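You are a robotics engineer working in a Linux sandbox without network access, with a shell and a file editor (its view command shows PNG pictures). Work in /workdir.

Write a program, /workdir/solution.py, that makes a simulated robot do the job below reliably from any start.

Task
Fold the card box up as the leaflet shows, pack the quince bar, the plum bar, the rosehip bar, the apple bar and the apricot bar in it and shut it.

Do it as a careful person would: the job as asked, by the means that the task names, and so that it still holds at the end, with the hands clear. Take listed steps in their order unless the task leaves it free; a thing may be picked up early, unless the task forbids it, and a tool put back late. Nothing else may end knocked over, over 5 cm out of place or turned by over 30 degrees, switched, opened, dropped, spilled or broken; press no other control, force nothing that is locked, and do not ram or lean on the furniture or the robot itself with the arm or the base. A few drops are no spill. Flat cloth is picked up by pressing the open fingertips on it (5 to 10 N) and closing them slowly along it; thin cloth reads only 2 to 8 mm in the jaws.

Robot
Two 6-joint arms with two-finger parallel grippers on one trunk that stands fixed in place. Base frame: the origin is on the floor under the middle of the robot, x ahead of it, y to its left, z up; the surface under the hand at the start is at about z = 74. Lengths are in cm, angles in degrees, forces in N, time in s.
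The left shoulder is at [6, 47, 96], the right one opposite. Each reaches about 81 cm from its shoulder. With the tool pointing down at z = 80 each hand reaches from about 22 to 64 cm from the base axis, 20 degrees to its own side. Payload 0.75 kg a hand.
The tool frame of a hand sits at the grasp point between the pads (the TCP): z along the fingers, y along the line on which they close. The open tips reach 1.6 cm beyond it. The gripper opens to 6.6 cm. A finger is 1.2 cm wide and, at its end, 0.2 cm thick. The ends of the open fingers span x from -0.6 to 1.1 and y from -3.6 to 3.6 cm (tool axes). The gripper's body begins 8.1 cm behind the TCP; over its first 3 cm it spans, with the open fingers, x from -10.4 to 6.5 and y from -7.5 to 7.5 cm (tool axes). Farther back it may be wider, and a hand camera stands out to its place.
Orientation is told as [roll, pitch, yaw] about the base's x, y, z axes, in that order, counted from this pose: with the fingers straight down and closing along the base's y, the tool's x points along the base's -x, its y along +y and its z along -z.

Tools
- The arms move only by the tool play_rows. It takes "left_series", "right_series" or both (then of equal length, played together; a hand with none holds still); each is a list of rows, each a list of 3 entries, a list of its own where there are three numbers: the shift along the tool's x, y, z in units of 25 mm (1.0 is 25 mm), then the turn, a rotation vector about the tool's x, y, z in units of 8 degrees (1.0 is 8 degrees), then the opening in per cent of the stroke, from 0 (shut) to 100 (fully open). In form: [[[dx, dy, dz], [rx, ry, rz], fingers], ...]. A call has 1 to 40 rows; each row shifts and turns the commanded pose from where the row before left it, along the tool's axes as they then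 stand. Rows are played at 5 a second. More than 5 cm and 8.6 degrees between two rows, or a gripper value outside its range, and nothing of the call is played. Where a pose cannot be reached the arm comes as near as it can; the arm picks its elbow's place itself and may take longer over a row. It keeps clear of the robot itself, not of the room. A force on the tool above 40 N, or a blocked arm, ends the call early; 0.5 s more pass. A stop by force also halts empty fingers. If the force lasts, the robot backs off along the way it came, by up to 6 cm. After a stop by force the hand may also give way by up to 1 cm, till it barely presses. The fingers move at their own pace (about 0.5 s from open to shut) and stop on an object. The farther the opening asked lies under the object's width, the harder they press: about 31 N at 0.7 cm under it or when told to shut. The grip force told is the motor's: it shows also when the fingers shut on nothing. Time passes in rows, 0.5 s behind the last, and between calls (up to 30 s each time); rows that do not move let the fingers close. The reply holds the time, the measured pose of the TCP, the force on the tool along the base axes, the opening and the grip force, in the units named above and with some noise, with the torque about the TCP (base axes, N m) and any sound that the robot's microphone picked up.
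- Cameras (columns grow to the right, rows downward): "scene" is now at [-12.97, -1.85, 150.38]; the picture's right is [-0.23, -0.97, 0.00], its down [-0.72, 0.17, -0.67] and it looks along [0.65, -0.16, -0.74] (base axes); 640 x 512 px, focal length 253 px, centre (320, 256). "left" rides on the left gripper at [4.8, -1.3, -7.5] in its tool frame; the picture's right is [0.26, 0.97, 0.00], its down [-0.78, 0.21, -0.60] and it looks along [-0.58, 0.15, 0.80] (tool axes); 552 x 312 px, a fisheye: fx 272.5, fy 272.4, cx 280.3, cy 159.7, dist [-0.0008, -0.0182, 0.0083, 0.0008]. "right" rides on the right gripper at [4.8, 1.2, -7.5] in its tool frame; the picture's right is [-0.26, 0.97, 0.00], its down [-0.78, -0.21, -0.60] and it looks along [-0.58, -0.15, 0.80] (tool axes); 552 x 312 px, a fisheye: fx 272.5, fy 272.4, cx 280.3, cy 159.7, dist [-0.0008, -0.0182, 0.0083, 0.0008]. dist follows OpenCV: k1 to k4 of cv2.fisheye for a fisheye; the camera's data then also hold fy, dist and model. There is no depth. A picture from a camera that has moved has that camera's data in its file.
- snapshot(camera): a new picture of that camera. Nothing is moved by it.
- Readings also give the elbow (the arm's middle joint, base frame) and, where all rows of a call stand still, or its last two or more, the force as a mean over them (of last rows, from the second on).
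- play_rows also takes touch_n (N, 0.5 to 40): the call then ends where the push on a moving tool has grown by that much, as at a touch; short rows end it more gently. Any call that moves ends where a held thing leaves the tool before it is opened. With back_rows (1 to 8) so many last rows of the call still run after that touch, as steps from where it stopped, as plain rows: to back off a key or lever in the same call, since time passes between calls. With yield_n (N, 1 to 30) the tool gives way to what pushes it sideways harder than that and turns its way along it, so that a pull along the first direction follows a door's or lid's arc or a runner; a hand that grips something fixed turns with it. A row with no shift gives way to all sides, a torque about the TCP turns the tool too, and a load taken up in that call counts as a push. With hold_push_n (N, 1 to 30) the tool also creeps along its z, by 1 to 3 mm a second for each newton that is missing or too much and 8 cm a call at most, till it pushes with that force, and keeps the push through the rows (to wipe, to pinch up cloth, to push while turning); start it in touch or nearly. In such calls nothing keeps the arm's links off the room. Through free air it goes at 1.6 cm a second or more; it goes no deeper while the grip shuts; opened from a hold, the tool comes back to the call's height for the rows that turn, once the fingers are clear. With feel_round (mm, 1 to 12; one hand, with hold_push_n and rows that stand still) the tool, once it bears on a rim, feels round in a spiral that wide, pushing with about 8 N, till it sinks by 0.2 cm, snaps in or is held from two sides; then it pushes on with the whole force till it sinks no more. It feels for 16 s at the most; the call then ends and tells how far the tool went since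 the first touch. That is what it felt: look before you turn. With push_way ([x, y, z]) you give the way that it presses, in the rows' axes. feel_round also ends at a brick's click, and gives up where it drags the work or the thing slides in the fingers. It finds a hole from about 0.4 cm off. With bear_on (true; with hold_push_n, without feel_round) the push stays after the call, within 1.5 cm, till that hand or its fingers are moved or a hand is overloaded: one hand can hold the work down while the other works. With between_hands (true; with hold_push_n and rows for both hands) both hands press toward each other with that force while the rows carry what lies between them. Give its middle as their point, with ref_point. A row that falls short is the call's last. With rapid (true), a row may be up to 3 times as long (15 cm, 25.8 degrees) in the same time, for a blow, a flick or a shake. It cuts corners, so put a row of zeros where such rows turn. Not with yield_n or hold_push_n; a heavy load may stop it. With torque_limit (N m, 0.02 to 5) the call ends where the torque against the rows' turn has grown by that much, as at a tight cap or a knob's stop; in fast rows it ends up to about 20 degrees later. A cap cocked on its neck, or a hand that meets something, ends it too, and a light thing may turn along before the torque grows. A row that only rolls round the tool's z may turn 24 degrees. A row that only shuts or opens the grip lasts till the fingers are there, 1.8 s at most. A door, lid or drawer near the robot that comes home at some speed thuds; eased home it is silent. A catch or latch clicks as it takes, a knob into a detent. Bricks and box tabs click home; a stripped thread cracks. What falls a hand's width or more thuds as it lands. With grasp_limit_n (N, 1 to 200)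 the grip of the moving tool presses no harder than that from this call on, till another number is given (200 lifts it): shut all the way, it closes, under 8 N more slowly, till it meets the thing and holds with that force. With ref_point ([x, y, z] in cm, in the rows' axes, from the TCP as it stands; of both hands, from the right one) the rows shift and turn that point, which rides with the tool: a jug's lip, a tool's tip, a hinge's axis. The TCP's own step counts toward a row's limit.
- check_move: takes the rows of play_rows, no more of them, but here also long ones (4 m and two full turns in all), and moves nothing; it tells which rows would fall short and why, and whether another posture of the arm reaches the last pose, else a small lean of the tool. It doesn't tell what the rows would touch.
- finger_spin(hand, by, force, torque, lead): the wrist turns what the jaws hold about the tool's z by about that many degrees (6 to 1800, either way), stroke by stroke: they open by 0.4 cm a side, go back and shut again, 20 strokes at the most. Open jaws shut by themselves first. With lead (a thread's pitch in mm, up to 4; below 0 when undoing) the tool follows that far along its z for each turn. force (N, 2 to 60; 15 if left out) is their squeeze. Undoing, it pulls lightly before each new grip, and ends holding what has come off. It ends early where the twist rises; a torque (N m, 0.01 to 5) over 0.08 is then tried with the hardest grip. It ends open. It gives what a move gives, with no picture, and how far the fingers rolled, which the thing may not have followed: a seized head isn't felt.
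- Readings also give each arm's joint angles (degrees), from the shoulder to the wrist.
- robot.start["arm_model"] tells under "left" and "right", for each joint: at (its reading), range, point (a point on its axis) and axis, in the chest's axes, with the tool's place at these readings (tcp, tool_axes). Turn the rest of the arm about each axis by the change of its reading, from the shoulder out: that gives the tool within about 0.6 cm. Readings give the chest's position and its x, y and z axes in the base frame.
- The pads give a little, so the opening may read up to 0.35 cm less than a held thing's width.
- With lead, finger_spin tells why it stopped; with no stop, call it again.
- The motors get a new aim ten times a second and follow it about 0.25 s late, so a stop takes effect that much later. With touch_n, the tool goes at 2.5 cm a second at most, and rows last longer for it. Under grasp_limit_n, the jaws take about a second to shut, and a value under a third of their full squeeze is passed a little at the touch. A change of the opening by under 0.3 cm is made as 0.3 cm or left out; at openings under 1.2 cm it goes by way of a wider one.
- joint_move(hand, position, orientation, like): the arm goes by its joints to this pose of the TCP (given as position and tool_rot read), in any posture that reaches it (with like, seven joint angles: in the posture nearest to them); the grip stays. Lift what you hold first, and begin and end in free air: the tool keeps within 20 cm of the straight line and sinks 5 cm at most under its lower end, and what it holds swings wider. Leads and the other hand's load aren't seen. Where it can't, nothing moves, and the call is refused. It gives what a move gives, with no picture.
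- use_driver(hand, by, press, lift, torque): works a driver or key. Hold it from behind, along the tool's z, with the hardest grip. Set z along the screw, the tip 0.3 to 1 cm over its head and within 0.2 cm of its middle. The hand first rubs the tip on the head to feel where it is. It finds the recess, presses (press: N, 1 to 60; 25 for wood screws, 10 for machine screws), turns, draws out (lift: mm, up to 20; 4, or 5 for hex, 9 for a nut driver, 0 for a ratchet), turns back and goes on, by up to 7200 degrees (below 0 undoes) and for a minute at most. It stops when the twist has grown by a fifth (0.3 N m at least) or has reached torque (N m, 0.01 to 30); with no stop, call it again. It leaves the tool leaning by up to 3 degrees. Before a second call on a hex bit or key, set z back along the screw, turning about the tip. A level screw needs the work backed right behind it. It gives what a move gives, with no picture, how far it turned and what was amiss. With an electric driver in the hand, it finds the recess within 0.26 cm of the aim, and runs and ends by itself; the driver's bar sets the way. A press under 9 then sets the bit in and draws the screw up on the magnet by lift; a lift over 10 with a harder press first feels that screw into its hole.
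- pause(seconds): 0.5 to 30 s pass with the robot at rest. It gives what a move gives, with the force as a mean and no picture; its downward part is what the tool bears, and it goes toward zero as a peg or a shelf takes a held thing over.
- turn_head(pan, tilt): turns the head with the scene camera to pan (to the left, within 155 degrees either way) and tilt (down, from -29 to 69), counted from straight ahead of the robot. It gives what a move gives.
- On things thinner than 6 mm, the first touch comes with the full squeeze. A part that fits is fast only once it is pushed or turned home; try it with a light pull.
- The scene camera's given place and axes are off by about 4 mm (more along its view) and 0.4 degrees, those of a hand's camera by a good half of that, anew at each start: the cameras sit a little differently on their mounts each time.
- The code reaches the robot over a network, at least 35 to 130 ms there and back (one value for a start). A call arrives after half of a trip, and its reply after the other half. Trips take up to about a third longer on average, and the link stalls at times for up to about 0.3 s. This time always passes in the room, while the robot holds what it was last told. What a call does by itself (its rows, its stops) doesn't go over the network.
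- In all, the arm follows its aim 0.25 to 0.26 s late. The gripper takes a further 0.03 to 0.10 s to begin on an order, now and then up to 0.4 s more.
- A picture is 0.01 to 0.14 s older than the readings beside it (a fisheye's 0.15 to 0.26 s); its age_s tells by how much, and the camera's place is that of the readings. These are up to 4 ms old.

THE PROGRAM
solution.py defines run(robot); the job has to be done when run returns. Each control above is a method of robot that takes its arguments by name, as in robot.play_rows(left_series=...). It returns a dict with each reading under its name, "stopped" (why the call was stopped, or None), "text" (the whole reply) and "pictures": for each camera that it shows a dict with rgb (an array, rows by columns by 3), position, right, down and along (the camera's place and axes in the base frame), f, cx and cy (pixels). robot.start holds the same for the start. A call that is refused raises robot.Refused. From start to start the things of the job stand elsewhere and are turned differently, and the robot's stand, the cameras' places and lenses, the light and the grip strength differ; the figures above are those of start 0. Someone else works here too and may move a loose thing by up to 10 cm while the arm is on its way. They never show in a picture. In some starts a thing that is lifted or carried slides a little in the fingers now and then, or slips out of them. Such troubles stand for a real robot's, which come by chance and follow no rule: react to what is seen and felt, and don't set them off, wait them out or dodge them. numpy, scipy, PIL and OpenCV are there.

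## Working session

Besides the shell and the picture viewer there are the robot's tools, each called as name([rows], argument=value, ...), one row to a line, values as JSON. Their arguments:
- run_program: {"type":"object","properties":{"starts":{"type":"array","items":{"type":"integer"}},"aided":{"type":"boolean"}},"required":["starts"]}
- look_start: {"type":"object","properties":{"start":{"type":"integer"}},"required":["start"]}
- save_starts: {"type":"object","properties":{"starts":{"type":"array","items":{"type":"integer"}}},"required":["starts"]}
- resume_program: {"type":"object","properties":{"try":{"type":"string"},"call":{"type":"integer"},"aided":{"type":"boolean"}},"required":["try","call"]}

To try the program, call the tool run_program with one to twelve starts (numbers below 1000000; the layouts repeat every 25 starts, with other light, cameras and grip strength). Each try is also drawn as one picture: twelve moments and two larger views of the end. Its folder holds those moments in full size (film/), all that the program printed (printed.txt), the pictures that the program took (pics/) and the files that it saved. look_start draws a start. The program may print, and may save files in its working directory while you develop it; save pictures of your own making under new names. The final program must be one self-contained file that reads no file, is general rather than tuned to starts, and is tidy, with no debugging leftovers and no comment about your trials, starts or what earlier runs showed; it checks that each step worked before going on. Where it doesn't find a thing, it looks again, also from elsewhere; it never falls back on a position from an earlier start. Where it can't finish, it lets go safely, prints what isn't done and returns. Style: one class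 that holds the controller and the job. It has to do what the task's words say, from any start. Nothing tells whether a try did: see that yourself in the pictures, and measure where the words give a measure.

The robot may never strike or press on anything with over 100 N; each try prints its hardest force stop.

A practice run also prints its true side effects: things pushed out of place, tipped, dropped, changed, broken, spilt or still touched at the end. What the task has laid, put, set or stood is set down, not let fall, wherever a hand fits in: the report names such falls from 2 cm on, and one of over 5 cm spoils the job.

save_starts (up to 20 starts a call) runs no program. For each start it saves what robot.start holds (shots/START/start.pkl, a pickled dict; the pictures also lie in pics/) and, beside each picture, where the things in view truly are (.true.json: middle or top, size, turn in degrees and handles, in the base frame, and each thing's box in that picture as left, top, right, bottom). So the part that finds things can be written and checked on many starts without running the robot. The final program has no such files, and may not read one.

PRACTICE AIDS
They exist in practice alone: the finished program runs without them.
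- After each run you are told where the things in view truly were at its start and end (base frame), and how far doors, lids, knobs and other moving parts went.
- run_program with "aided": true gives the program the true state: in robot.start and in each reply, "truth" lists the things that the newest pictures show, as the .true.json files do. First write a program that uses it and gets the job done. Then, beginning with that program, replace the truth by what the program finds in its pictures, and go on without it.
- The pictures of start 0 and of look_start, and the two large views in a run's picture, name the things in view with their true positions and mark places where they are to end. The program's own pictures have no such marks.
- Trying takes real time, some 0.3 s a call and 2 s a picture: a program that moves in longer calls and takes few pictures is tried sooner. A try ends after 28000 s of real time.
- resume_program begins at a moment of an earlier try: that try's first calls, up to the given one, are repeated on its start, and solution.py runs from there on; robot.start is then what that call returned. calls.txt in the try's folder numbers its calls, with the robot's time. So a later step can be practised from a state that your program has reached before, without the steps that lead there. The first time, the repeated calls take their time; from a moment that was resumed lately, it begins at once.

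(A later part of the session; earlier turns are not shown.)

```bash
cd /workdir; cat src/a_maths.py src/b_things.py
```

```text
"""Fold a flat card box, pack five bars in it and shut it, with two arms.

Lengths are in cm, angles in degrees, forces in N. The box's own axes are u (to its far side wall),
v (to its front wall, which lies to the robot's left) and up.
"""
import re
from contextlib import suppress
from functools import partial
from types import SimpleNamespace

import cv2
import numpy as np
from scipy.ndimage import map_coordinates
from scipy.optimize import least_squares
from scipy.spatial.transform import Rotation

X, Y, Z = np.eye(3)
TABLE = 74.0


# ---------------------------------------------------------------------- geometry

def sin(a):
    return np.sin(np.radians(a))


def cos(a):
    return np.cos(np.radians(a))


def norm(v):
    return float(np.linalg.norm(v))


def unit(v):
    return np.asarray(v, float) / np.linalg.norm(v, axis=-1, keepdims=True)


def turn(v):
    """Rotation matrix of a rotation vector."""
    a = np.sqrt(v[0] ** 2 + v[1] ** 2 + v[2] ** 2)
    if a < 1e-9:
        return np.eye(3)
    k = np.array([[0, -v[2], v[1]], [v[2], 0, -v[0]], [-v[1], v[0], 0]]) / a
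    return np.eye(3) + sin(a) * k + (1 - cos(a)) * k @ k


def turn_of(m):
    return np.degrees(Rotation.from_matrix(m).as_rotvec())


def heading(axes):
    return np.degrees(np.arctan2(axes[1, 0] - axes[0, 1], axes[0, 0] + axes[1, 1]))


def grid(*ranges):
    return np.stack(np.meshgrid(*ranges), -1).reshape(-1, len(ranges)).astype(float)


def tool_axes(z, y):
    """Tool frame with the fingers along z, closing as nearly along y as they can."""
    z = unit(z)
    y = unit(np.asarray(y, float) - z * np.dot(y, z))
    return np.column_stack([np.cross(y, z), y, z])


# ---------------------------------------------------------------------- the arms

HANDS = ("left", "right")
JOINTS = [0, 1, 3, 4, 5, 6]
TOOL_DOWN = np.diag([-1.0, 1.0, -1.0])
JOINT_DRAG = np.array([0.23, 0.72, 0.6, 0.16, 0.2, 0.33])     # how far friction holds a joint back
JOINT_STIFFNESS = np.array([0.9, 4.6, 4.0, 0.22, 0.65, 0.2])  # N m per degree
STROKE = 6.6
WRIST = 20.0
# usual size of an arm's errors: joint offsets, the camera's shift and turn, the shoulder's shift and turn
ARM_ERRORS = np.r_[1.5, 1.5, 1.5, 4, 3, 4, [0.2] * 3, [0.25] * 3, [0.8] * 3, [0.5] * 3]
SCENE_ERRORS = np.r_[[0.5] * 3, [0.4] * 3]


def forward(arm, q):
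    """Tool position, axes and Jacobian (per degree) of an ideal arm."""
    rot, shift, points, axes = np.eye(3), np.zeros(3), [], []
    for point, axis, angle in zip(arm.points, arm.axes, q - arm.q0):
        points.append(rot @ point + shift)
        axes.append(rot @ axis)
        rot = rot @ turn(axis * angle)
        shift = points[-1] - rot @ point
    p, axes = rot @ arm.p0 + shift, np.array(axes)
    return p, rot @ arm.R0, np.vstack([np.radians(np.cross(axes, p - np.array(points))).T, axes.T])


def sag(arm, q):
    """How far the joints give under the arm's own weight."""
    rise = forward(arm, q)[2][2]
    return np.array([0, 0.22 - 1.83 * rise[1] + 1.6 * rise[2], 0.58, -1.95 * rise[3], -1.37 * rise[4], 0])


def inverse(arm, p, R, q):
    """Joint angles near q that give an ideal arm this pose, or None."""
    q = np.array(q, float)
    for _ in range(40):
        p1, R1, jac = forward(arm, q)
        err = np.r_[p - p1, turn_of(R @ R1.T)]
        if np.abs(err).max() < 2e-3:
            return q
        step = np.linalg.solve(jac.T @ jac + 1e-4 * np.eye(6), jac.T @ err)
        q += step * min(1, 25 / np.abs(step).max())
    return None


def true_pose(arm, q, errors=None):
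    """Where the tool really is at these joint readings."""
    errors = arm.errors if errors is None else errors
    p, R, _ = forward(arm, q + errors[:6])
    lean = turn(errors[15:18])
    return arm.shoulder + lean @ (p - arm.shoulder) + errors[12:15], lean @ R


def joints_for(arm, p, R, q):
    """Joint readings near q at which the tool really has this pose, or None."""
    lean = turn(arm.errors[15:18])
    q = inverse(arm, arm.shoulder + lean.T @ (p - arm.errors[12:15] - arm.shoulder), lean.T @ R, q + arm.errors[:6])
    if q is None:
        return None
    q = (q - arm.errors[:6] + 180) % 360 - 180
    return q if np.all(q > arm.limits[:, 0] + 1) and np.all(q < arm.limits[:, 1] - 1) else None


def posture(arm, p, R):
    """Joint readings for a pose, elbow up and wrist bent down, or None."""
    wrist, now = p - WRIST * R[:, 2] - arm.shoulder, arm.p0 - WRIST * arm.R0[:, 2] - arm.shoulder
    swing = np.degrees(np.arctan2(wrist[1], wrist[0]) - np.arctan2(now[1], now[0]))
    q = np.array([arm.q0[0] + swing * arm.axes[0][2], 10, 90, 0, 70, 0.0])
    R1 = forward(arm, q)[1]
    R1 = turn(turn_of(Rotation.align_vectors([R[:, 2]], [R1[:, 2]])[0].as_matrix())) @ R1
    q[5] = turn_of(R1.T @ R)[2] * np.sign(arm.axes[5] @ arm.R0[:, 2])
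    return joints_for(arm, p, R, q)


def stretch(arm, p, R):
    """Distance from the shoulder to the wrist at a tool pose."""
    return norm(p - WRIST * R[:, 2] - arm.shoulder)


def camera_pose(arm, q, errors):
    """Where the hand's camera really is at these joint readings, and its axes."""
    p, R = true_pose(arm, q, errors)
    return p + R @ (arm.mount[0] + errors[6:9]), R @ turn(errors[9:12]) @ arm.mount[1]


def fingertip(side=0, width=0.0):
    """End of a finger's pad in the tool frame; side is +1 or -1 along the tool's y."""
    return np.array([0.25, side * width / 2, 1.6])


# ---------------------------------------------------------------------- the things

def mirrored(half):
    return half + flipped(half)


def flipped(points):
    return [(-u, v) for u, v in points[::-1]]


def slab(parent, crease, out, outline, thick=0.3, label=np.zeros((0, 3))):
    """A convex plate, hinged to its parent; all is given on the flat blank. label: points on a white label's edges."""
    corners = np.c_[outline, np.zeros(len(outline))]
    points, tangents = [], []
    for a, b in zip(corners, np.roll(corners, -1, 0)):
        if norm(b - a) > 0.9:
            for t in np.linspace(0.3, norm(b - a) - 0.3, int(norm(b - a) / 0.45)):
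                points += [a + unit(b - a) * t + Z * z for z in (0, thick)]
                tangents += [unit(b - a)] * 2
    faces = np.vstack([np.cross(unit(np.roll(corners, -1, 0) - corners), Z), -Z, Z])
    return SimpleNamespace(
        parent=parent, crease=np.array([*crease, 0.15]), axis=np.cross([*out, 0], Z), faces=faces,
        bounds=np.r_[np.sum(faces[:-2] * corners, 1), 0, thick], middle=corners.mean(0) + Z * thick / 2,
        points=np.reshape(points, (-1, 3)), tangents=np.reshape(tangents, (-1, 3)), label=label)


SIDE = [(9.15, -9.33), (13.25, -9.33), (13.25, 9.33), (9.15, 9.33)]
FRONT_EAR = [(9.45, 9.33), (13.07, 9.33), (13.07, 12.45), (12.08, 14.48), (9.45, 14.48)]
BACK_EAR = [(9.45, -14.02), (12.07, -14.02), (13.06, -12.0), (13.06, -9.33), (9.45, -9.33)]
WING = [(8.7, -31.5), (11.92, -30.2), (11.93, -18.0), (11.5, -16.9), (10.8, -15.65), (9.7, -14.55), (8.7, -14.1)]
TAB = [(3.25, 18.25), (6.8, 18.25), (6.65, 18.53), (3.4, 18.53)]
BOX = {
    "floor": slab(None, (0, 0), (0, 0), mirrored([(9.15, -9.66), (9.15, 9.67)])),
    "far side": slab("floor", (9.15, 0), (1, 0), SIDE),
    "near side": slab("floor", (-9.15, 0), (-1, 0), flipped(SIDE)),
    "far front ear": slab("far side", (0, 9.33), (0, 1), FRONT_EAR),
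    "near front ear": slab("near side", (0, 9.33), (0, 1), flipped(FRONT_EAR)),
    "far back ear": slab("far side", (0, -9.33), (0, -1), BACK_EAR),
    "near back ear": slab("near side", (0, -9.33), (0, -1), flipped(BACK_EAR)),
    "front wall": slab("floor", (0, 9.67), (0, 1), mirrored([(9.3, 9.67), (9.3, 13.77)])),
    "wall top": slab("front wall", (0, 13.77), (0, 1), mirrored([(8.85, 13.77), (8.85, 14.45)])),
    "inner wall": slab("wall top", (0, 14.45), (0, 1), mirrored([(8.85, 14.45), (8.63, 18.25)])),
    "far tab": slab("inner wall", (0, 0), (0, 0), TAB),
    "near tab": slab("inner wall", (0, 0), (0, 0), flipped(TAB)),
    "back wall": slab("floor", (0, -9.66), (0, -1), mirrored([(9.15, -13.74), (9.15, -9.66)])),
    "lid": slab("back wall", (0, -13.74), (0, -1), mirrored([(8.7, -32.1), (8.7, -13.74)])),
    "flap": slab("lid", (0, -32.1), (0, -1), mirrored([(6.98, -35.45), (8.15, -32.1)])),
    "far wing": slab("lid", (8.7, 0), (1, 0), WING),
    "near wing": slab("lid", (-8.7, 0), (-1, 0), flipped(WING)),
}
BAR = {"bar": slab(None, (0, 0), (0, 0), mirrored([(2.2, -2.9), (2.2, 2.9)]), 1.8,
                   grid(np.linspace(-1.6, 1.6, 11), (-1.2, 1.2), 1.8))}


def thing(shape, origin, axes, angles=()):
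    return SimpleNamespace(shape=shape, origin=np.array(origin, float), axes=axes, angles=dict(angles))


def frames(it):
    """For each plate, the turn and shift that take points of the flat shape to where they now are."""
    placed = {}
    for name, plate in it.shape.items():
        R, t = placed.get(plate.parent, (it.axes, it.origin))
        fold = turn(plate.axis * it.angles.get(name, 0))
        placed[name] = R @ fold, t + R @ (plate.crease - fold @ plate.crease)
    return placed


def changed(it, change, creases=()):
    """The thing shifted and turned in its own axes by change[:6], and bent at these creases by the rest."""
    angles = {**it.angles, **{name: it.angles.get(name, 0) + by for name, by in zip(creases, change[6:])}}
    return thing(it.shape, it.origin + it.axes @ change[:3], it.axes @ turn(change[3:6]), angles)


def covers(it, eye, points):
    """Whether the lines of sight from the eye through these points meet the thing."""
    hit = np.zeros(len(points), bool)
    for name, (R, t) in frames(it).items():
        plate = it.shape[name]
        rate = (points - eye) @ R @ plate.faces.T + 1e-12
        at = (plate.bounds - plate.faces @ R.T @ (eye - t)) / rate
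        hit |= np.where(rate < 0, at, 0).max(1) < np.where(rate > 0, at, np.inf).min(1)
    return hit


# ---------------------------------------------------------------------- pictures

def camera_axes(picture):
    return Rotation.from_matrix(np.column_stack([picture["right"], picture["down"], picture["along"]])).as_matrix()


def make_view(picture, position, axes):
    """A picture, balanced on the pale table, as maps of how pale and how coloured each pixel is."""
    rgb = cv2.GaussianBlur(picture["rgb"].astype(np.float32), (0, 0), 0.6) + 8
    view = SimpleNamespace(position=position, axes=axes, dist=picture.get("dist"),
                           focal=np.array([picture["f"], picture.get("fy", picture["f"])]),
                           centre=np.array([picture["cx"], picture["cy"]]))
    ground = np.stack(np.meshgrid(np.arange(24, 60), np.arange(-55, 30), TABLE), -1).reshape(-1, 3)
    colours = np.stack([sample(rgb[..., k], project(view, ground)) for k in range(3)], 1)
    colours = colours[np.isfinite(colours[:, 0])]
    colours = colours if len(colours) > 50 else rgb.reshape(-1, 3)
    table = colours[colours[:, 2] >= 0.75 * np.percentile(colours[:, 2], 90)]
    dim = table[table.max(1) <= max(255, np.percentile(table.max(1), 5))]
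    white = np.median(dim / dim[:, 2:], 0) * np.median(table[:, 2])
    weight = (rgb / np.minimum(white, 255)).min(2, keepdims=True) ** 12
    glare = cv2.GaussianBlur(np.dstack([rgb * weight, weight])[::4, ::4], (0, 0), 4)
    glare = cv2.resize(glare, rgb.shape[1::-1])
    view.rgb = rgb * (glare[..., 3:] + 0.1) / (glare[..., :3] + 0.1 * white)
    view.pale = view.rgb.min(2)
    view.tint = np.log((view.rgb.max(2) + 0.1) / (view.pale + 0.1))
    return view


def project(view, points):
    q = (points - view.position) @ view.axes
    if view.dist is None:
        return view.centre + view.focal * q[..., :2] / np.maximum(q[..., 2:], 1e-3)
    r = np.maximum(np.hypot(q[..., :1], q[..., 1:2]), 1e-9)
    angle = np.minimum(np.arctan2(r, q[..., 2:]), 1.4)
    return view.centre + view.focal * q[..., :2] / r * angle * np.polyval([*view.dist[::-1], 1], angle ** 2)


def sample(image, pixels):
    return map_coordinates(image, [pixels[..., 1] - 0.5, pixels[..., 0] - 0.5], order=1, cval=np.nan)


def silhouette(it, eye):
    """Points on the outlines of a thing and its label, seen from the eye: plate, place on it, place, way outward."""
    names, local, points, outs, printed = [], [], [], [], []
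    for name, (R, t) in frames(it).items():
        plate = it.shape[name]
        world = plate.points @ R.T + t
        out = unit(np.cross(world - eye, plate.tangents @ R.T))
        outs.append(out * np.sign(np.sum(out * ((plate.points - plate.middle) @ R.T), 1))[:, None])
        outs.append(-unit(plate.label * Y) @ R.T)
        names += [name] * len(world) + [name] * len(plate.label)
        local += [plate.points, plate.label]
        points += [world, plate.label @ R.T + t]
        printed += [False] * len(world) + [True] * len(plate.label)
    parts = [np.array(names), np.vstack(local), np.vstack(points), np.vstack(outs), np.array(printed)]
    for beyond in (0.02, 0.35, 0.8):
        free = parts[4] | ~covers(it, eye, parts[2] + beyond * parts[3])
        parts = [part[free] for part in parts]
    return parts[:4]


def contrast(view, inside, outside):
    """How much the pixels at these places look like a coloured thing beside the pale table, from -1 to 1."""
    a, b = project(view, inside), project(view, outside)
    step = np.clip((sample(view.tint, a) - sample(view.tint, b)) / 0.25, -1, 1)
    return np.nan_to_num(np.where(step > 0, step * (sample(view.pale, b) > sample(view.pale, a)), step))


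def best_move(view, it, pivot, moves, margin):
    """The thing, moved by whichever (shift, turn about the pivot) best lays its outline on the picture's."""
    _, _, points, outs = silhouette(it, view.position)
    keep = slice(None, None, max(1, len(points) // 120))
    turns = Rotation.from_rotvec(moves[:, 3:], degrees=True).as_matrix()
    inside, outside = [(points[keep] + side * margin * outs[keep] - pivot) @ turns.transpose(0, 2, 1)
                       + pivot + moves[:, None, :3] for side in (-1, 1)]
    best = contrast(view, inside, outside).sum(1).argmax()
    origin, axes = swung((it.origin, it.axes), pivot, turns[best])
    return thing(it.shape, origin + moves[best, :3], axes, it.angles)


def find_edges(view, points, outs, reach):
    """Pixels of outline points, their normals, and how far along these an edge against the table lies (or nan)."""
    pixels = project(view, points)
    normals = unit(project(view, points + 0.02 * outs) - pixels + 1e-9)
    steps = np.arange(-reach - 3, reach + 3.1, 0.5)
    line = pixels[:, None] + steps[:, None] * normals[:, None]
    along = normals[:, None, ::-1] * (1, -1)
    pale, tint = [sum(sample(image, line + k * along) for k in (-1, 0, 1)) / 3 for image in (view.pale, view.tint)]
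    slope = np.nan_to_num(pale[:, 6:-4] - pale[:, 4:-6])
    real = (tint[:, :-10] - tint[:, 10:] > 0.12) & (pale[:, 10:] > 1.12 * pale[:, :-10]) & (pale[:, 10:] > 0.3)
    before, here, after = slope[:, :-2], slope[:, 1:-1], slope[:, 2:]
    score = here * (real[:, 1:-1] & (here >= before) & (here > after))
    rows, k = np.arange(len(points)), score.argmax(1)
    fine = 0.25 * (before - after) / np.minimum(before - 2 * here + after, -1e-6)
    return pixels, normals, np.where(score[rows, k] > 0.03, steps[6:-6][k] + fine[rows, k], np.nan)


def fit(views, guess, spread, bends=None, reaches=(6, 4, 3, 2, 2), slack=1.2):
    """Lay a thing's outline on the pictures; spread and bends tell how far pose and creases may be off."""
    creases = list(bends or ())
    prior = np.diag(np.maximum(np.r_[spread, [bends[name] for name in creases]], 1e-3) ** -2.0)
    change = np.zeros(len(prior))
    for reach in reaches:
        it = changed(guess, change, creases)
        nudged = [frames(changed(guess, change + 0.01 * way, creases)) for way in np.eye(len(change))]
        gaps, rates, plates = [], [], []
        for view in views:
            names, local, points, outs = silhouette(it, view.position)
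            pixels, normals, gap = find_edges(view, points, outs, reach)
            moved = np.zeros((len(change), len(points), 3))
            for name in set(names):
                moved[:, names == name] = [local[names == name] @ f[name][0].T + f[name][1] for f in nudged]
            found = np.isfinite(gap)
            rates.append(np.sum((project(view, moved) - pixels) * normals, 2).T[found] / 0.01)
            gaps.append(gap[found])
            plates.append(names[found])
        gap, rate, step = np.concatenate(gaps), np.vstack(rates), np.zeros(len(change))
        for scale in np.maximum(reach / np.array([1.5, 2, 3, 4]), 0.6 * slack):
            weight = (1 + ((gap - rate @ step) / scale) ** 2) ** -2
            known = rate.T @ (rate * weight[:, None])
            step = np.linalg.solve(known + prior, rate.T @ (weight * gap) - prior @ change)
        change = change + step
    it = changed(guess, change, creases)
    it.known, it.doubt = known, np.sqrt(np.diag(np.linalg.inv(known + prior)))
    it.matched = list(np.concatenate(plates)[np.abs(gap - rate @ step) < slack])
    return it


def bent(it, angles):
    return thing(it.shape, it.origin, it.axes, {**it.angles, **angles})


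def best_fold(view, it, choices):
    """The thing with whichever of these angles covers most card and least bare table; the earlier wins a tie."""
    options = [bent(it, angles) for angles in choices]
    points = np.vstack([(part * plate.points[::4] + (1 - part) * plate.middle) @ R.T + t
                        for option in options for name, (R, t) in frames(option).items()
                        for plate in [it.shape[name]] for part in (0.5, 0.8, 1) if len(plate.points)])
    pixels, once = np.unique(np.round(project(view, points)), axis=0, return_index=True)
    tint, pale = sample(view.tint, pixels), sample(view.pale, pixels)
    evidence = 1.0 * ((tint > 0.2) & (pale > 0.15)) - ((tint < 0.12) & (pale > 0.4))
    scores = np.array([evidence @ covers(option, view.position, points[once]) for option in options])
    return options[np.argmax(scores >= scores.max() - 6)]


def sighting(view, it, q=None):
    """What a fit tells of a camera's place: the thing's pose in the camera's axes, and how far to trust it."""
    scatter = np.linalg.inv(it.known / 0.8 ** 2 + 1e-3 * np.eye(6)) + np.diag(np.r_[[0.04] * 3, [0.08] * 3] ** 2)
    return (q, view.axes.T @ (it.origin - view.position), view.axes.T @ it.axes,
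            np.linalg.cholesky(np.linalg.inv(scatter)).T)


def camera_errors(camera, usual, blank, sightings):
    """The errors for which camera(q, errors) sees the blank where it lies, and each sighting's misfit."""
    def misfit(errors):
        parts = []
        for q, offset, axes, trust in sightings:
            p, R = camera(q, errors)
            shift, spin = blank.axes.T @ (p + R @ offset - blank.origin), turn_of(blank.axes.T @ R @ axes)
            parts.append(trust @ np.r_[shift, spin])
        return np.r_[np.concatenate(parts), errors / usual]

    best = least_squares(misfit, np.zeros(len(usual)), x_scale=usual, max_nfev=10)
    return best.x, np.linalg.norm(best.fun[:-len(usual)].reshape(-1, 6), axis=1)


CELL = 0.4
PLAN = np.stack(np.meshgrid(np.arange(20, 74, CELL), np.arange(-30, 50, CELL), TABLE, indexing="ij"), -1)[:, :, 0]
# each wrapper's hue, how far it may be off, its least tint and its least brightness
WRAPPERS = {"quince": (55, 20, 0.12, 0.55), "plum": (290, 32, 0.2, 0.2), "rosehip": (1, 14, 0.3, 0.4),
            "apple": (100, 27, 0.15, 0.3), "apricot": (28, 13, 0.25, 0.6)}


def fit_bar(view, middle):
    """The bar that lies about here, with a score from 0 to 2 of how well its outline and label show."""
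    tints = np.nan_to_num(sample(view.tint, project(view, middle + grid(range(-2, 3), range(-2, 3), 1.8))))
    gain = 0.45 / np.clip(np.percentile(tints, 80), 0.15, 0.45)  # glare washes a wrapper's colour out
    view = SimpleNamespace(**{**vars(view), "tint": view.tint * gain, "pale": view.pale ** gain})
    zoom = view.focal[0] / norm(middle - view.position)
    reaches = np.round(np.maximum(zoom * np.array([0.5, 0.3, 0.2]), (3, 2, 2)))
    moves, bars = grid(np.arange(-2, 2.1, 0.5), np.arange(-2, 2.1, 0.5), 0, 0, 0, (-15, 0, 15)), []
    for yaw in (0, 45, 90, 135):
        guess = best_move(view, thing(BAR, middle, turn(Z * yaw)), middle, moves, 0.5)
        bars.append(fit([view], guess, (1, 1, 0, 0, 0, 15), None, reaches, max(1.2, 0.1 * zoom)))
        _, _, points, outs = silhouette(bars[-1], view.position)
        outline, label = np.split(contrast(view, points - outs / 2, points + outs / 2), [-len(BAR["bar"].label)])
        bars[-1].score = len(bars[-1].matched) / len(points) + (outline.mean() + label.reshape(2, -1).mean(1).min()) / 2
    return max(bars, key=lambda bar: bar.score)


def find_bars(view, box):
    """The bars on the table beside the box; one bar may be found more than once."""
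    points, bars = PLAN + 1.3 * Z, []
    hsv = cv2.cvtColor(view.rgb.astype(np.float32), cv2.COLOR_RGB2HSV)
    for hue, off, tint, bright in WRAPPERS.values():
        wrapper = (np.abs((hsv[..., 0] - hue + 180) % 360 - 180) < off) & (view.tint > tint) & (hsv[..., 2] > bright)
        shown = np.nan_to_num(sample(wrapper * 1.0, project(view, points)))
        shown[shown > 0] *= ~covers(box, view.position, points[shown > 0])
        blobs = cv2.GaussianBlur(shown, (0, 0), 2.2 / CELL) - cv2.GaussianBlur(shown, (0, 0), 5 / CELL)
        for _ in range(6):
            if blobs.max() > 0.04:
                near = np.linalg.norm(PLAN - PLAN[np.unravel_index(blobs.argmax(), blobs.shape)], axis=2) < 4.5
                bars.append(fit_bar(view, np.average(PLAN[near], 0, shown[near] + 1e-9)))
                blobs[near] = 0
    return [bar for bar in bars if bar.score > 1]


def clearance(bar, points):
    """How far points lie beside a bar."""
    return np.linalg.norm(np.maximum(np.abs((points - bar.origin) @ bar.axes)[..., :2] - (2.2, 2.9), 0), axis=-1)


def distinct(bars):
    """These bars, the clearest first, without those that would lie within a clearer one."""
    kept = []
    for bar in sorted(bars, key=lambda bar: -bar.score):
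        if all(clearance(other, at(bar, 0, v, 0)) > 0.2 for other in kept for v in (-2, 0, 2)):
            kept.append(bar)
    return kept


def find_packed(view, box):
    """The bars in the box, in its axes: each shows a white label between two coloured ends."""
    def tints(spots):
        return np.nan_to_num(sample(view.tint, project(view, box.origin + (spots + 2.1 * Z) @ box.axes.T)))

    places, found = grid(np.arange(-7.2, 7.3, CELL), np.arange(-7.2, 7.3, CELL), 0), []
    turns = np.array([turn(Z * yaw) for yaw in range(0, 180, 20)])
    spots = places[:, None, None] + grid((-1.2, 0, 1.2), (-2, 0, 2), 0) @ turns
    tint = tints(spots)
    ends, label = np.minimum(tint[..., :3], tint[..., 6:]).min(2), tint[..., 3:6].max(2)
    steps = (ends + 0.1) / (label + 0.1) * (label < 0.25)
    rim = np.vstack([grid(np.arange(-1.5, 1.6, 0.5), (-1.2, 1.2), 0), grid((-2, 2), np.arange(-0.8, 0.9, 0.4), 0)])
    outward = np.sign(rim) * (np.abs(rim) == (2, 1.2, 1))
    while steps.max() > 1.25:
        k, way = np.unravel_index(steps.argmax(), steps.shape)
        near = places[k] + grid(np.arange(-1.2, 1.3, 0.15), np.arange(-1.2, 1.3, 0.15), 0)
        spins = np.array([turns[way] @ turn(Z * yaw) for yaw in range(-28, 29, 4)])
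        inside, outside = (tints(near[:, None, None] + (rim + by * outward) @ spins) + 0.1 for by in (-0.4, 0.4))
        edges = np.log(outside / inside).mean(2)
        k, way = np.unravel_index(edges.argmax(), edges.shape)
        if edges.max() > 0.3:
            found.append(thing(BAR, near[k], spins[way].T))
        steps[(np.abs((spots - near[k]) @ spins[way].T) < (2.2, 2.9, 1)).all(3).any(2)] = 0
    return found


ROWS = (-5.0, 4.2)
SLOTS = np.vstack([grid((-3.6, 3.6), ROWS, 0), (0, -0.4, 0)])
SPREAD = 5.4  # how far from the middle the bars of a row are pushed to make room for the fifth


def free_slot(packed):
    """The best place on the box's floor for the next bar and the fingers on it, or None."""
    places = grid(np.arange(-4.4, 4.5, 0.4), np.arange(-5.6, 4.7, 0.2), 0)
    needed = np.vstack([grid(np.linspace(-2.2, 2.2, 7), np.linspace(-2.9, 2.9, 9), 0),
                        grid((-3.3, 3.3), (-0.8, 0.3, 1.4), 0)])
    room = np.full(len(places), 0.9)
    for bar in packed:
        room = np.minimum(room, clearance(bar, places[:, None] + needed).min(1))
    detour = np.min(np.linalg.norm(places[:, None] - SLOTS, axis=2) + 0.3 * np.arange(len(SLOTS)), 1)
    return places[np.where(room > 0.1, detour - 2.5 * room, np.inf).argmin()] if room.max() > 0.1 else None


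def upper_slot(packed):
    """A place on top of a bar that lies alone on the floor, for the box is two bars deep; or None."""
    alone = [bar.origin for bar in packed if sum(norm(other.origin - bar.origin) < 3.5 for other in packed) == 1]
    places = [place + 1.8 * Z for place in alone if abs(place[0]) < 5.8 and -6.5 < place[1] < 4.8]
    return min(places, key=lambda place: abs(place[0]), default=None)


def bare_table(view, things):
    """For each cell of the plan, how far it is to the next thing or table edge."""
    pixels = project(view, PLAN)
    bare = (sample(view.pale, pixels) > 0.4) & (sample(view.tint, pixels) < 0.17)
    for it in things:
        bare[bare] = ~covers(it, view.position, PLAN[bare])
    bare = cv2.medianBlur(bare.astype(np.uint8), 5)
    ends = np.max(bare * PLAN[..., 1], 1)[(PLAN[:, 0, 0] > 27) & (PLAN[:, 0, 0] < 50)]
    bare[PLAN[..., 1] > np.percentile(ends, 20)] = 0  # the table ends straight; a pale wall may show beyond it
    return cv2.distanceTransform(bare, cv2.DIST_L2, 5) * CELL


def bar_grasp(bar, lead, tilt):
    """Tool pose on a bar; the fingers lean by tilt along the level way that is turned by lead from its length."""
    way = turn(Z * (heading(bar.axes) + lead)) @ Y
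    R = tool_axes(way * sin(tilt) - Z * cos(tilt), np.cross(Z, way))
    return bar.origin + Z * (0.45 + 0.6 * sin(tilt)) + way * 0.5 * sin(tilt) - R @ fingertip(), R


def pinch_pose(box, crease, out, fold, reach, lean, flip, width=0.3):
    """Tool pose on a plate that stands at the angle fold, the tips reach from its crease; opens outward."""
    along = box.axes @ (out * cos(fold) + Z * sin(fold))
    face = box.axes @ (Z * cos(fold) - out * sin(fold))
    R = tool_axes(-along * cos(lean) + box.axes @ np.cross(out, Z) * sin(lean), face * flip)
    return at(box, crease) + along * reach + face * 0.15 - R @ fingertip(flip, width), R


def at(it, *place):
    return it.origin + it.axes @ np.hstack(place)


def swung(pose, pivot, rotation):
    """A position and axes, turned about a pivot."""
    return pivot + rotation @ (pose[0] - pivot), rotation @ pose[1]


def lid_angles(opened):
    """The folds of back wall and lid when the lid has been swung this far from lying flat."""
    back = min(0.85 * opened, 90)
    return {"back wall": back, "lid": opened - back}


def wall_chain(front, top):
    """Where the inner wall's crease lies, seen from the front wall's crease."""
    return np.array([0, 4.1 * cos(front) + 0.68 * cos(front + top), 4.1 * sin(front) + 0.68 * sin(front + top)])
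```

```bash
cd /workdir; cat dev/dry2.py; cat /tmp/d1.txt | cut -c1-200 | sed -n 8,40p; history | tail -3
```

```text
"""dry2.py START...: ideal robot, ideal sight; warns on reach and clearance"""
import sys,json,io,contextlib,traceback,glob,os
src=''.join(open(f).read() for f in sorted(glob.glob('/workdir/src/*.py'))); open('/tmp/drysol.py','w').write(src)
exec(open('/workdir/dev/v0.py').read()); exec(compile(src,'/tmp/drysol.py','exec'))
def spheres(p,R,w,a,q):
    S=np.array([(0,y*(w/2+o),z,r) for y in(-1,1) for o,z,r in((.3,.8,.7),(.7,-2,1.4),(1.2,-5,2.3))]+[(0,y,-8.7,2.3) for y in(-6,-3,0,3,6)]+[(-6,0,-11.8,3),(-9.3,0,-11.8,3),(4.5,0,-8.3,2.3),(0,0,-12,3.5),(0,0,-16,3.5),(0,0,-20,3.5)])
    P=p+S[:,:3]@R.T; rot,sh=np.eye(3),np.zeros(3)
    for i in range(2):
        pt=rot@a.points[i]+sh; rot=rot@turn(a.axes[i]*(q[i]-a.q0[i])); sh=pt-rot@a.points[i]
    el=rot@a.points[2]+sh; wr=p-20*R[:,2]
    return np.vstack([P,[wr+(el-wr)*t for t in(.2,.4,.6,.8)]]),np.r_[S[:,3],3,3,3,3]
class Fake:
    class Refused(Exception): pass
    def __init__(s,n):
        s.start=pickle.load(open(f'/workdir/shots/{n}/start.pkl','rb')); s.t={}; s.n=n; s.rows=0; s.calls=0
        for c in ('scene','left','right'): s.t.update({x['name']:x for x in json.load(open(f'/workdir/shots/{n}/pics/000_{c}.true.json'))['things']})
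        s.st={k:v for k,v in s.start.items() if k!='pictures'}; s.q={h:np.array(s.st[h+'_joint angles'])[JOINTS] for h in HANDS}
    def play_rows(s,**kw):
        T={}; s.calls+=1; s.rows+=max(len(v) for k,v in kw.items() if 'series' in k)
        for h in HANDS:
            p=np.array(s.st[h+'_position']);R=Rotation.from_euler('xyz',s.st[h+'_tool_rot'],degrees=True).as_matrix()@TOOL_DOWN; a=s.j.arms[h]
            T[h]=[spheres(*true_pose(a,s.q[h]),s.st[h+'_gripper_width'],a,s.q[h]+a.errors[:6])]
            for r in kw.get(h+'_series',[]):
                p=p+R@np.array(r[0])*2.5; R=R@turn(np.array(r[1])*8); q=inverse(a,p,R,s.q[h])
                if norm(r[0])>1.955 or norm(r[1])>1.06: s.warn('clipped '+h,0)
                if q is not None:
                    if abs(q-s.q[h]).max()>25: s.warn('jump '+h,-abs(q-s.q[h]).max())
                    s.q[h]=q
                s.st[h+'_gripper_width']=max(s.j.held(h),r[2]*.066); T[h].append(spheres(*true_pose(a,s.q[h]),r[2]*.066,a,s.q[h]+a.errors[:6]))
                if stretch(a,p,R)>58: s.warn('far '+h,58-stretch(a,p,R))
                m=np.minimum(s.q[h]-a.limits[:,0],a.limits[:,1]-s.q[h])
                if m.min()<8: s.warn('limit %s %d'%(h,m.argmin()+1),m.min())
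                if s.q[h][4]<10: s.warn('q5 '+h,s.q[h][4])
            s.st[h+'_position']=list(p); s.st[h+'_tool_rot']=list(Rotation.from_matrix(R@TOOL_DOWN).as_euler('xyz',degrees=True)); s.st[h+'_joint angles']=list(np.insert(s.q[h],2,0))
        for i in range(max(map(len,T.values()))):
            (P,r),(Q,t)=[T[h][min(i,len(T[h])-1)] for h in T]; d=(np.linalg.norm(P[:,None]-Q,axis=2)-r[:,None]-t).min()
            if d<1: s.warn('hands',d)
            for h,(P,r) in (('left',(P,r)),('right',(Q,t))):
                d=(np.hypot(np.maximum(P[:,0]-18,0),np.maximum(P[:,2]-83,0))-r).min()
                if d<1.5: s.warn('deck '+h,d)
                d=(P[4:,2]-74-r[4:])[[1,*range(2,len(P)-4)]].min()
                if d<.5: s.warn('table '+h,d)
                d=(np.where(P[:,1]<12,(P[:,2]-74)*cos(42)-(P[:,0]-55)*sin(42),99)-r).min()
                if d<1 and not any(f.name in('pick','set_down','park','draw_near','take_inner_wall') for f in traceback.extract_stack()): s.warn('leaflet '+h,d)
        s.st['text']='click'; return dict(s.st)
    def warn(s,k,d):
        fr=[f for f in traceback.extract_stack() if 'drysol' in f.filename and f.name not in('run','play','move','shift','grip','fly','<module>')]
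        k=k+' @'+'/'.join('%s:%d'%(f.name,f.lineno) for f in fr[-2:]); W[k]=min(W.get(k,(99,0)),(round(float(d),1),s.n))
    def pause(s,**k): return dict(s.st)
    def turn_head(s,**k): return dict(s.st)
    def joint_move(s,**k): return dict(s.st)
class Dry(BoxJob):
    def held(s,h): return s.hold if any(f.name in('pick','set_down') for f in traceback.extract_stack()) else .8 if h=='left' and s.box.angles.get('inner wall',0)>80 else .25
    def calibrate(s):
        s.box=true_box(s.robot.t); s.box.angles={}; s.rest(*HANDS); s.true={k:thing(BAR,(*s.robot.t[k+' bar']['centre'][:2],74),turn(Z*s.robot.t[k+' bar']['yaw'])) for k in WRAPPERS}; s.story=[]
        for h in HANDS if s.robot.n==STARTS[0] else ():
            for *p,a,b,c in VIEWPOINTS[h]: s.fly(**{h:(np.array(p,float),Rotation.from_euler('xyz',(a,b,c),degrees=True).as_matrix()@TOOL_DOWN)})
            s.rest(h)
    def see_box(s,*a):
        l=sys._getframe(1).f_locals
        if sys._getframe(1).f_code.co_name=='draw_near': s.box=thing(BOX,l['goal'].origin,l['goal'].axes); s.story.append('drag%s->%.0f'%(l['spot'][:2],l['outcome'](l['spot'])))
        elif sys._getframe(1).f_code.co_name=='place' and NOISE: d=rng.choice([-1,1],3)*(.8,.8,2.5); s.box=thing(BOX,s.box.origin+d*(1,1,0),s.box.axes@turn(Z*d[2]),s.box.angles); s.handle=swung((s.handle[0]+d*(1,1,0),s.handle[1]),s.box.origin,turn(Z*d[2]))
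    def see_tipped(s,e): return e
    def sighted(s,h): return s.box.origin,s.box.axes
    def see_lid(s): return s.box.angles['back wall']+s.box.angles['lid']
    def look(s,c='scene'): return None
    def see_bars(s): s.bars=[b for b in s.true.values() if b.origin[2]<74.1]
    def pick(s,h,bar,lead,tilt):
        name=[k for k,b in s.true.items() if b is bar][0]; s.name,s.way=name,(lead,tilt); s.hold=5.7 if abs(sin(lead))>.7 else 4.3; s.story.append('%s:%s%d/%d'%(name[:3],h[0],lead,tilt)); return super().pick(h,bar,lead,tilt)
    def set_down(s,h,p,R,*a):
        super().set_down(h,p,R,*a); s.true[s.name]=thing(BAR,np.r_[(p+R@fingertip())[:2],74+.3*(len(a[0])>1)],turn(Z*(np.degrees(np.arctan2(R[1,1],R[0,1]))-180-90*round(s.way[0]/90)))); s.story[-1]+='>%d,%d'%tuple(s.true[s.name].origin[:2])
def sag(a,q): return np.zeros(6)
def fit(v,it,*a): it.matched=[0]*99; return it
def best_fold(v,it,c): return it
def fit_bar(view,m): b=J.true[J.name]; b=thing(BAR,b.origin,b.axes); b.score=2; return b
EDGE=dict(zip(range(25),[52,36,42,46,46,41,52,36,36,31,40,46,35,46,37,42,36,51,36,36,47,37,31,42,41]))
def bare_table(view,things):
    free=(PLAN[...,1]<EDGE[J.robot.n])&(PLAN[...,0]>(25 if J.robot.n==9 else 21)); e=np.array([-13,-2,150.])
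    for it in things: free[free]=~covers(it,e,PLAN[free])
    return cv2.distanceTransform(free.astype(np.uint8),cv2.DIST_L2,5)*CELL
NOISE=int(os.environ.get('NOISE',0)); rng=np.random.default_rng(NOISE); W={}; LAST=int(os.environ.get('LAST',99)); STARTS=[int(a) for a in sys.argv[1:]]
for n in STARTS:
    f=Fake(n); J=f.j=Dry(f)
    for a in J.arms.values(): a.errors[:6]=rng.normal(size=6)*ARM_ERRORS[:6]*(NOISE>0)
    try:
        for text,step in J.steps()[:LAST]: step()
        print(n,'ok',f.calls,f.rows,*J.story)
    except Exception: print(n,*J.story,'\n'.join(l for l in traceback.format_exc().split('\n') if 'drysol' in l or 'Error' in l)[-700:])
for k,v in W.items(): print('  WARN',k,v)
22 ok 5s qui:l90/25>34,19 app:l0/25>45,17 apr:l-12/25>30,25 ros:l0/25>54,17 plu:l277/45>41,25 | ros:l0/25>30,-5 app:l0/25>38,-6 qui:l0/25>32,3 apr:l180/25>39,2 plu:l0/25>35,-2
9 ok 7s app:l0/25>42,17 apr:l168/45>30,17 qui:l0/45>51,17 plu:l270/25>37,24 ros:r204/45>40,4 ros:l0/25>30,25 | qui:l0/25>30,-4 app:l0/25>37,-4 apr:l0/25>31,5 plu:l180/25>38,4 moved ros:l168/25>34,17 r
22 ok 6s qui:l90/25>34,19 app:l0/25>45,17 apr:l-12/25>53,17 moved ros:l0/25>41,25 plu:l277/45>50,25 | moved app:l0/25>31,-6 apr:l0/25>38,-6 qui:l0/25>32,2 plu:l0/25>39,2 moved ros:l0/25>35,-2
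0 ok 4s plu:l0/25>43,17 qui:l0/25>51,17 | qui:l0/25>30,-5 plu:l0/25>38,-5 app:l0/25>31,3 apr:l0/25>38,3 ros:l90/25>43,17 ros:l180/25>34,-1
1 ok 5s qui:l0/25>39,17 app:l180/25>48,17 apr:l180/45>37,25 moved ros:l180/25>47,26 | qui:l0/25>29,-5 app:l180/25>36,-6 plu:l0/25>30,3 apr:l0/25>37,2 ros:l0/25>33,-1
2 ok 5s app:l12/25>46,18 apr:l180/25>36,17 ros:l0/25>32,25 qui:l0/25>41,25 | apr:l0/25>31,-6 plu:l180/25>38,-6 app:l0/25>31,3 ros:l0/25>38,2 qui:l0/25>35,-1
3 ok 4s moved qui:l0/25>41,17 plu:l0/25>40,26 | qui:l0/25>31,-5 apr:l0/25>38,-5 app:l0/25>32,3 plu:l0/25>39,3 ros:l0/25>35,-1
4 ok 6s plu:l270/45>30,17 ros:l0/25>39,17 app:l180/35>48,17 apr:l180/25>30,25 | app:l180/25>29,-6 plu:l180/25>37,-7 moved ros:l0/25>30,2 moved apr:l0/25>37,2 moved moved qui:l0/25>33,-2
5 ok 5s ros:l180/25>29,22 plu:l12/25>51,17 app:l0/25>37,28 moved apr:l12/45>51,26 | plu:l0/25>30,-6 ros:l0/25>38,-7 apr:l0/25>31,2 app:l0/25>38,2 qui:l12/25>29,17 qui:l0/25>34,-2
6 ok 5s moved apr:l0/25>36,24 | ros:l0/25>30,-5 plu:l180/25>37,-5 moved qui:l0/25>31,3 apr:l0/25>38,3 moved app:l-12/25>29,17 app:l0/25>34,-1
7 ok 5s plu:l0/25>29,20 qui:l0/25>50,17 ros:l180/25>31,28 apr:l180/25>48,25 | qui:l0/25>31,-5 app:l0/25>39,-5 plu:l0/25>32,3 apr:l0/25>39,3 ros:l0/25>35,-1
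8 ok 5s app:l0/25>29,17 plu:l0/25>39,17 moved ros:l0/25>48,17 apr:l263/45>35,25 qui:l180/25>45,26 | plu:l0/25>29,-4 ros:l0/25>37,-5 app:l0/25>30,4 apr:l0/25>37,3 qui:l0/25>33,0
9 ok 6s app:l0/25>42,17 apr:l168/45>30,17 moved qui:l-12/45>51,17 plu:l270/25>36,24 ros:r204/45>40,4 ros:l0/25>46,25 | qui:l0/25>30,-5 app:l0/25>37,-5 apr:l180/25>30,3 plu:l0/25>37,3 ros:l0/25>34,-1
10 ok 4s plu:l0/25>47,17 qui:l0/25>31,28 app:l180/45>52,26 | plu:l0/25>31,-4 apr:l0/25>38,-4 ros:l0/25>32,5 app:l180/25>39,4 qui:l0/25>35,0
11 ok 4s apr:l0/25>45,20 qui:l0/25>53,17 app:l0/25>31,28 | qui:l0/25>31,-5 apr:l0/25>38,-5 plu:l0/25>31,3 ros:l0/25>38,3 app:l0/25>34,-1
12 ok 6s moved app:l168/25>29,17 qui:l180/25>38,17 plu:l0/25>30,25 moved apr:l270/25>44,24 | app:l0/25>29,-6 qui:l0/25>36,-6 ros:l180/25>29,2 apr:l0/25>36,2 plu:l0/25>33,-2
13 FAIL RuntimeError('a bar is out of reach') ros:l0/25>41,20 qui:l180/25>39,29
14 ok 6s qui:l0/25>29,17 apr:l180/25>50,17 moved ros:l0/25>31,26 plu:l180/25>48,26 | moved qui:l0/25>30,-5 apr:l180/25>38,-6 moved app:l0/25>31,3 plu:l0/25>38,3 moved ros:l0/25>34,-1
15 ok 5s plu:l180/25>29,17 qui:l180/25>38,17 apr:l180/25>51,17 ros:r180/35>40,4 ros:l0/25>31,26 | apr:l180/25>29,-4 qui:l0/25>36,-5 plu:l0/25>30,4 app:l0/25>37,3 ros:l0/25>33,0
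16 ok 5s app:l180/45>52,17 qui:l0/25>39,27 moved ros:l270/35>48,25 | app:l180/25>28,-5 plu:l0/25>35,-5 ros:l0/25>29,3 qui:l0/25>36,3 apr:l12/25>29,17 apr:l0/25>32,-1
17 ok 4s moved apr:l0/25>49,18 | apr:l0/25>30,-5 app:l0/25>37,-6 ros:l0/25>31,3 qui:l0/25>38,2 moved moved plu:l0/25>34,-1
18 ok 6s moved qui:l0/25>29,17 app:l180/25>51,17 moved ros:l180/25>36,24 apr:r270/45>40,4 moved apr:l180/25>50,26 | moved qui:l0/25>29,-4 app:l180/25>36,-5 plu:l0/25>30,4 ros:l0/25>37,3 apr:l0/25>33,0
19 ok 6s app:l180/25>39,17 apr:l0/35>49,17 moved plu:l270/25>31,27 qui:l180/35>40,26 | apr:l0/25>30,-5 app:l0/25>37,-5 qui:l0/25>31,3 plu:l12/25>39,17 plu:l0/25>38,3 ros:l-12/25>39,17 ros:l0/25>34,-1
20 ok 5s plu:l0/25>29,20 qui:l0/25>38,17 apr:l270/45>47,17 | apr:l0/25>29,-6 qui:l0/25>36,-7 moved moved plu:l0/25>30,2 ros:l0/25>38,1 app:l12/25>29,17 app:l0/25>33,-2
21 ok 5s ros:l180/45>30,17 app:l0/25>39,17 qui:l0/25>31,26 apr:l0/35>43,25 | app:l0/25>30,-5 ros:l0/25>37,-6 plu:l180/25>30,3 apr:l0/25>37,3 qui:l0/25>33,-1
22 ok 5s qui:l90/25>34,19 app:l0/25>45,17 apr:l-12/25>54,17 ros:l0/25>43,25 plu:l277/45>51,25 | app:l0/25>31,-5 apr:l0/25>39,-6 qui:l0/25>32,3 plu:l0/25>39,2 ros:l0/25>35,-1
23 ok 5s moved ros:l0/25>45,18 qui:l0/25>39,24 moved plu:l0/25>54,17 apr:l270/45>31,29 | moved plu:l0/25>30,-4 ros:l0/25>38,-5 app:l0/25>31,4 qui:l0/25>38,3 apr:l180/25>34,0
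24 ok 5s apr:l180/25>46,17 plu:l0/25>29,22 app:l270/35>43,25 ros:l0/25>55,17 | apr:l180/25>30,-4 moved ros:l0/25>37,-4 qui:l0/25>31,4 plu:l0/25>38,4 app:l0/25>34,0
```

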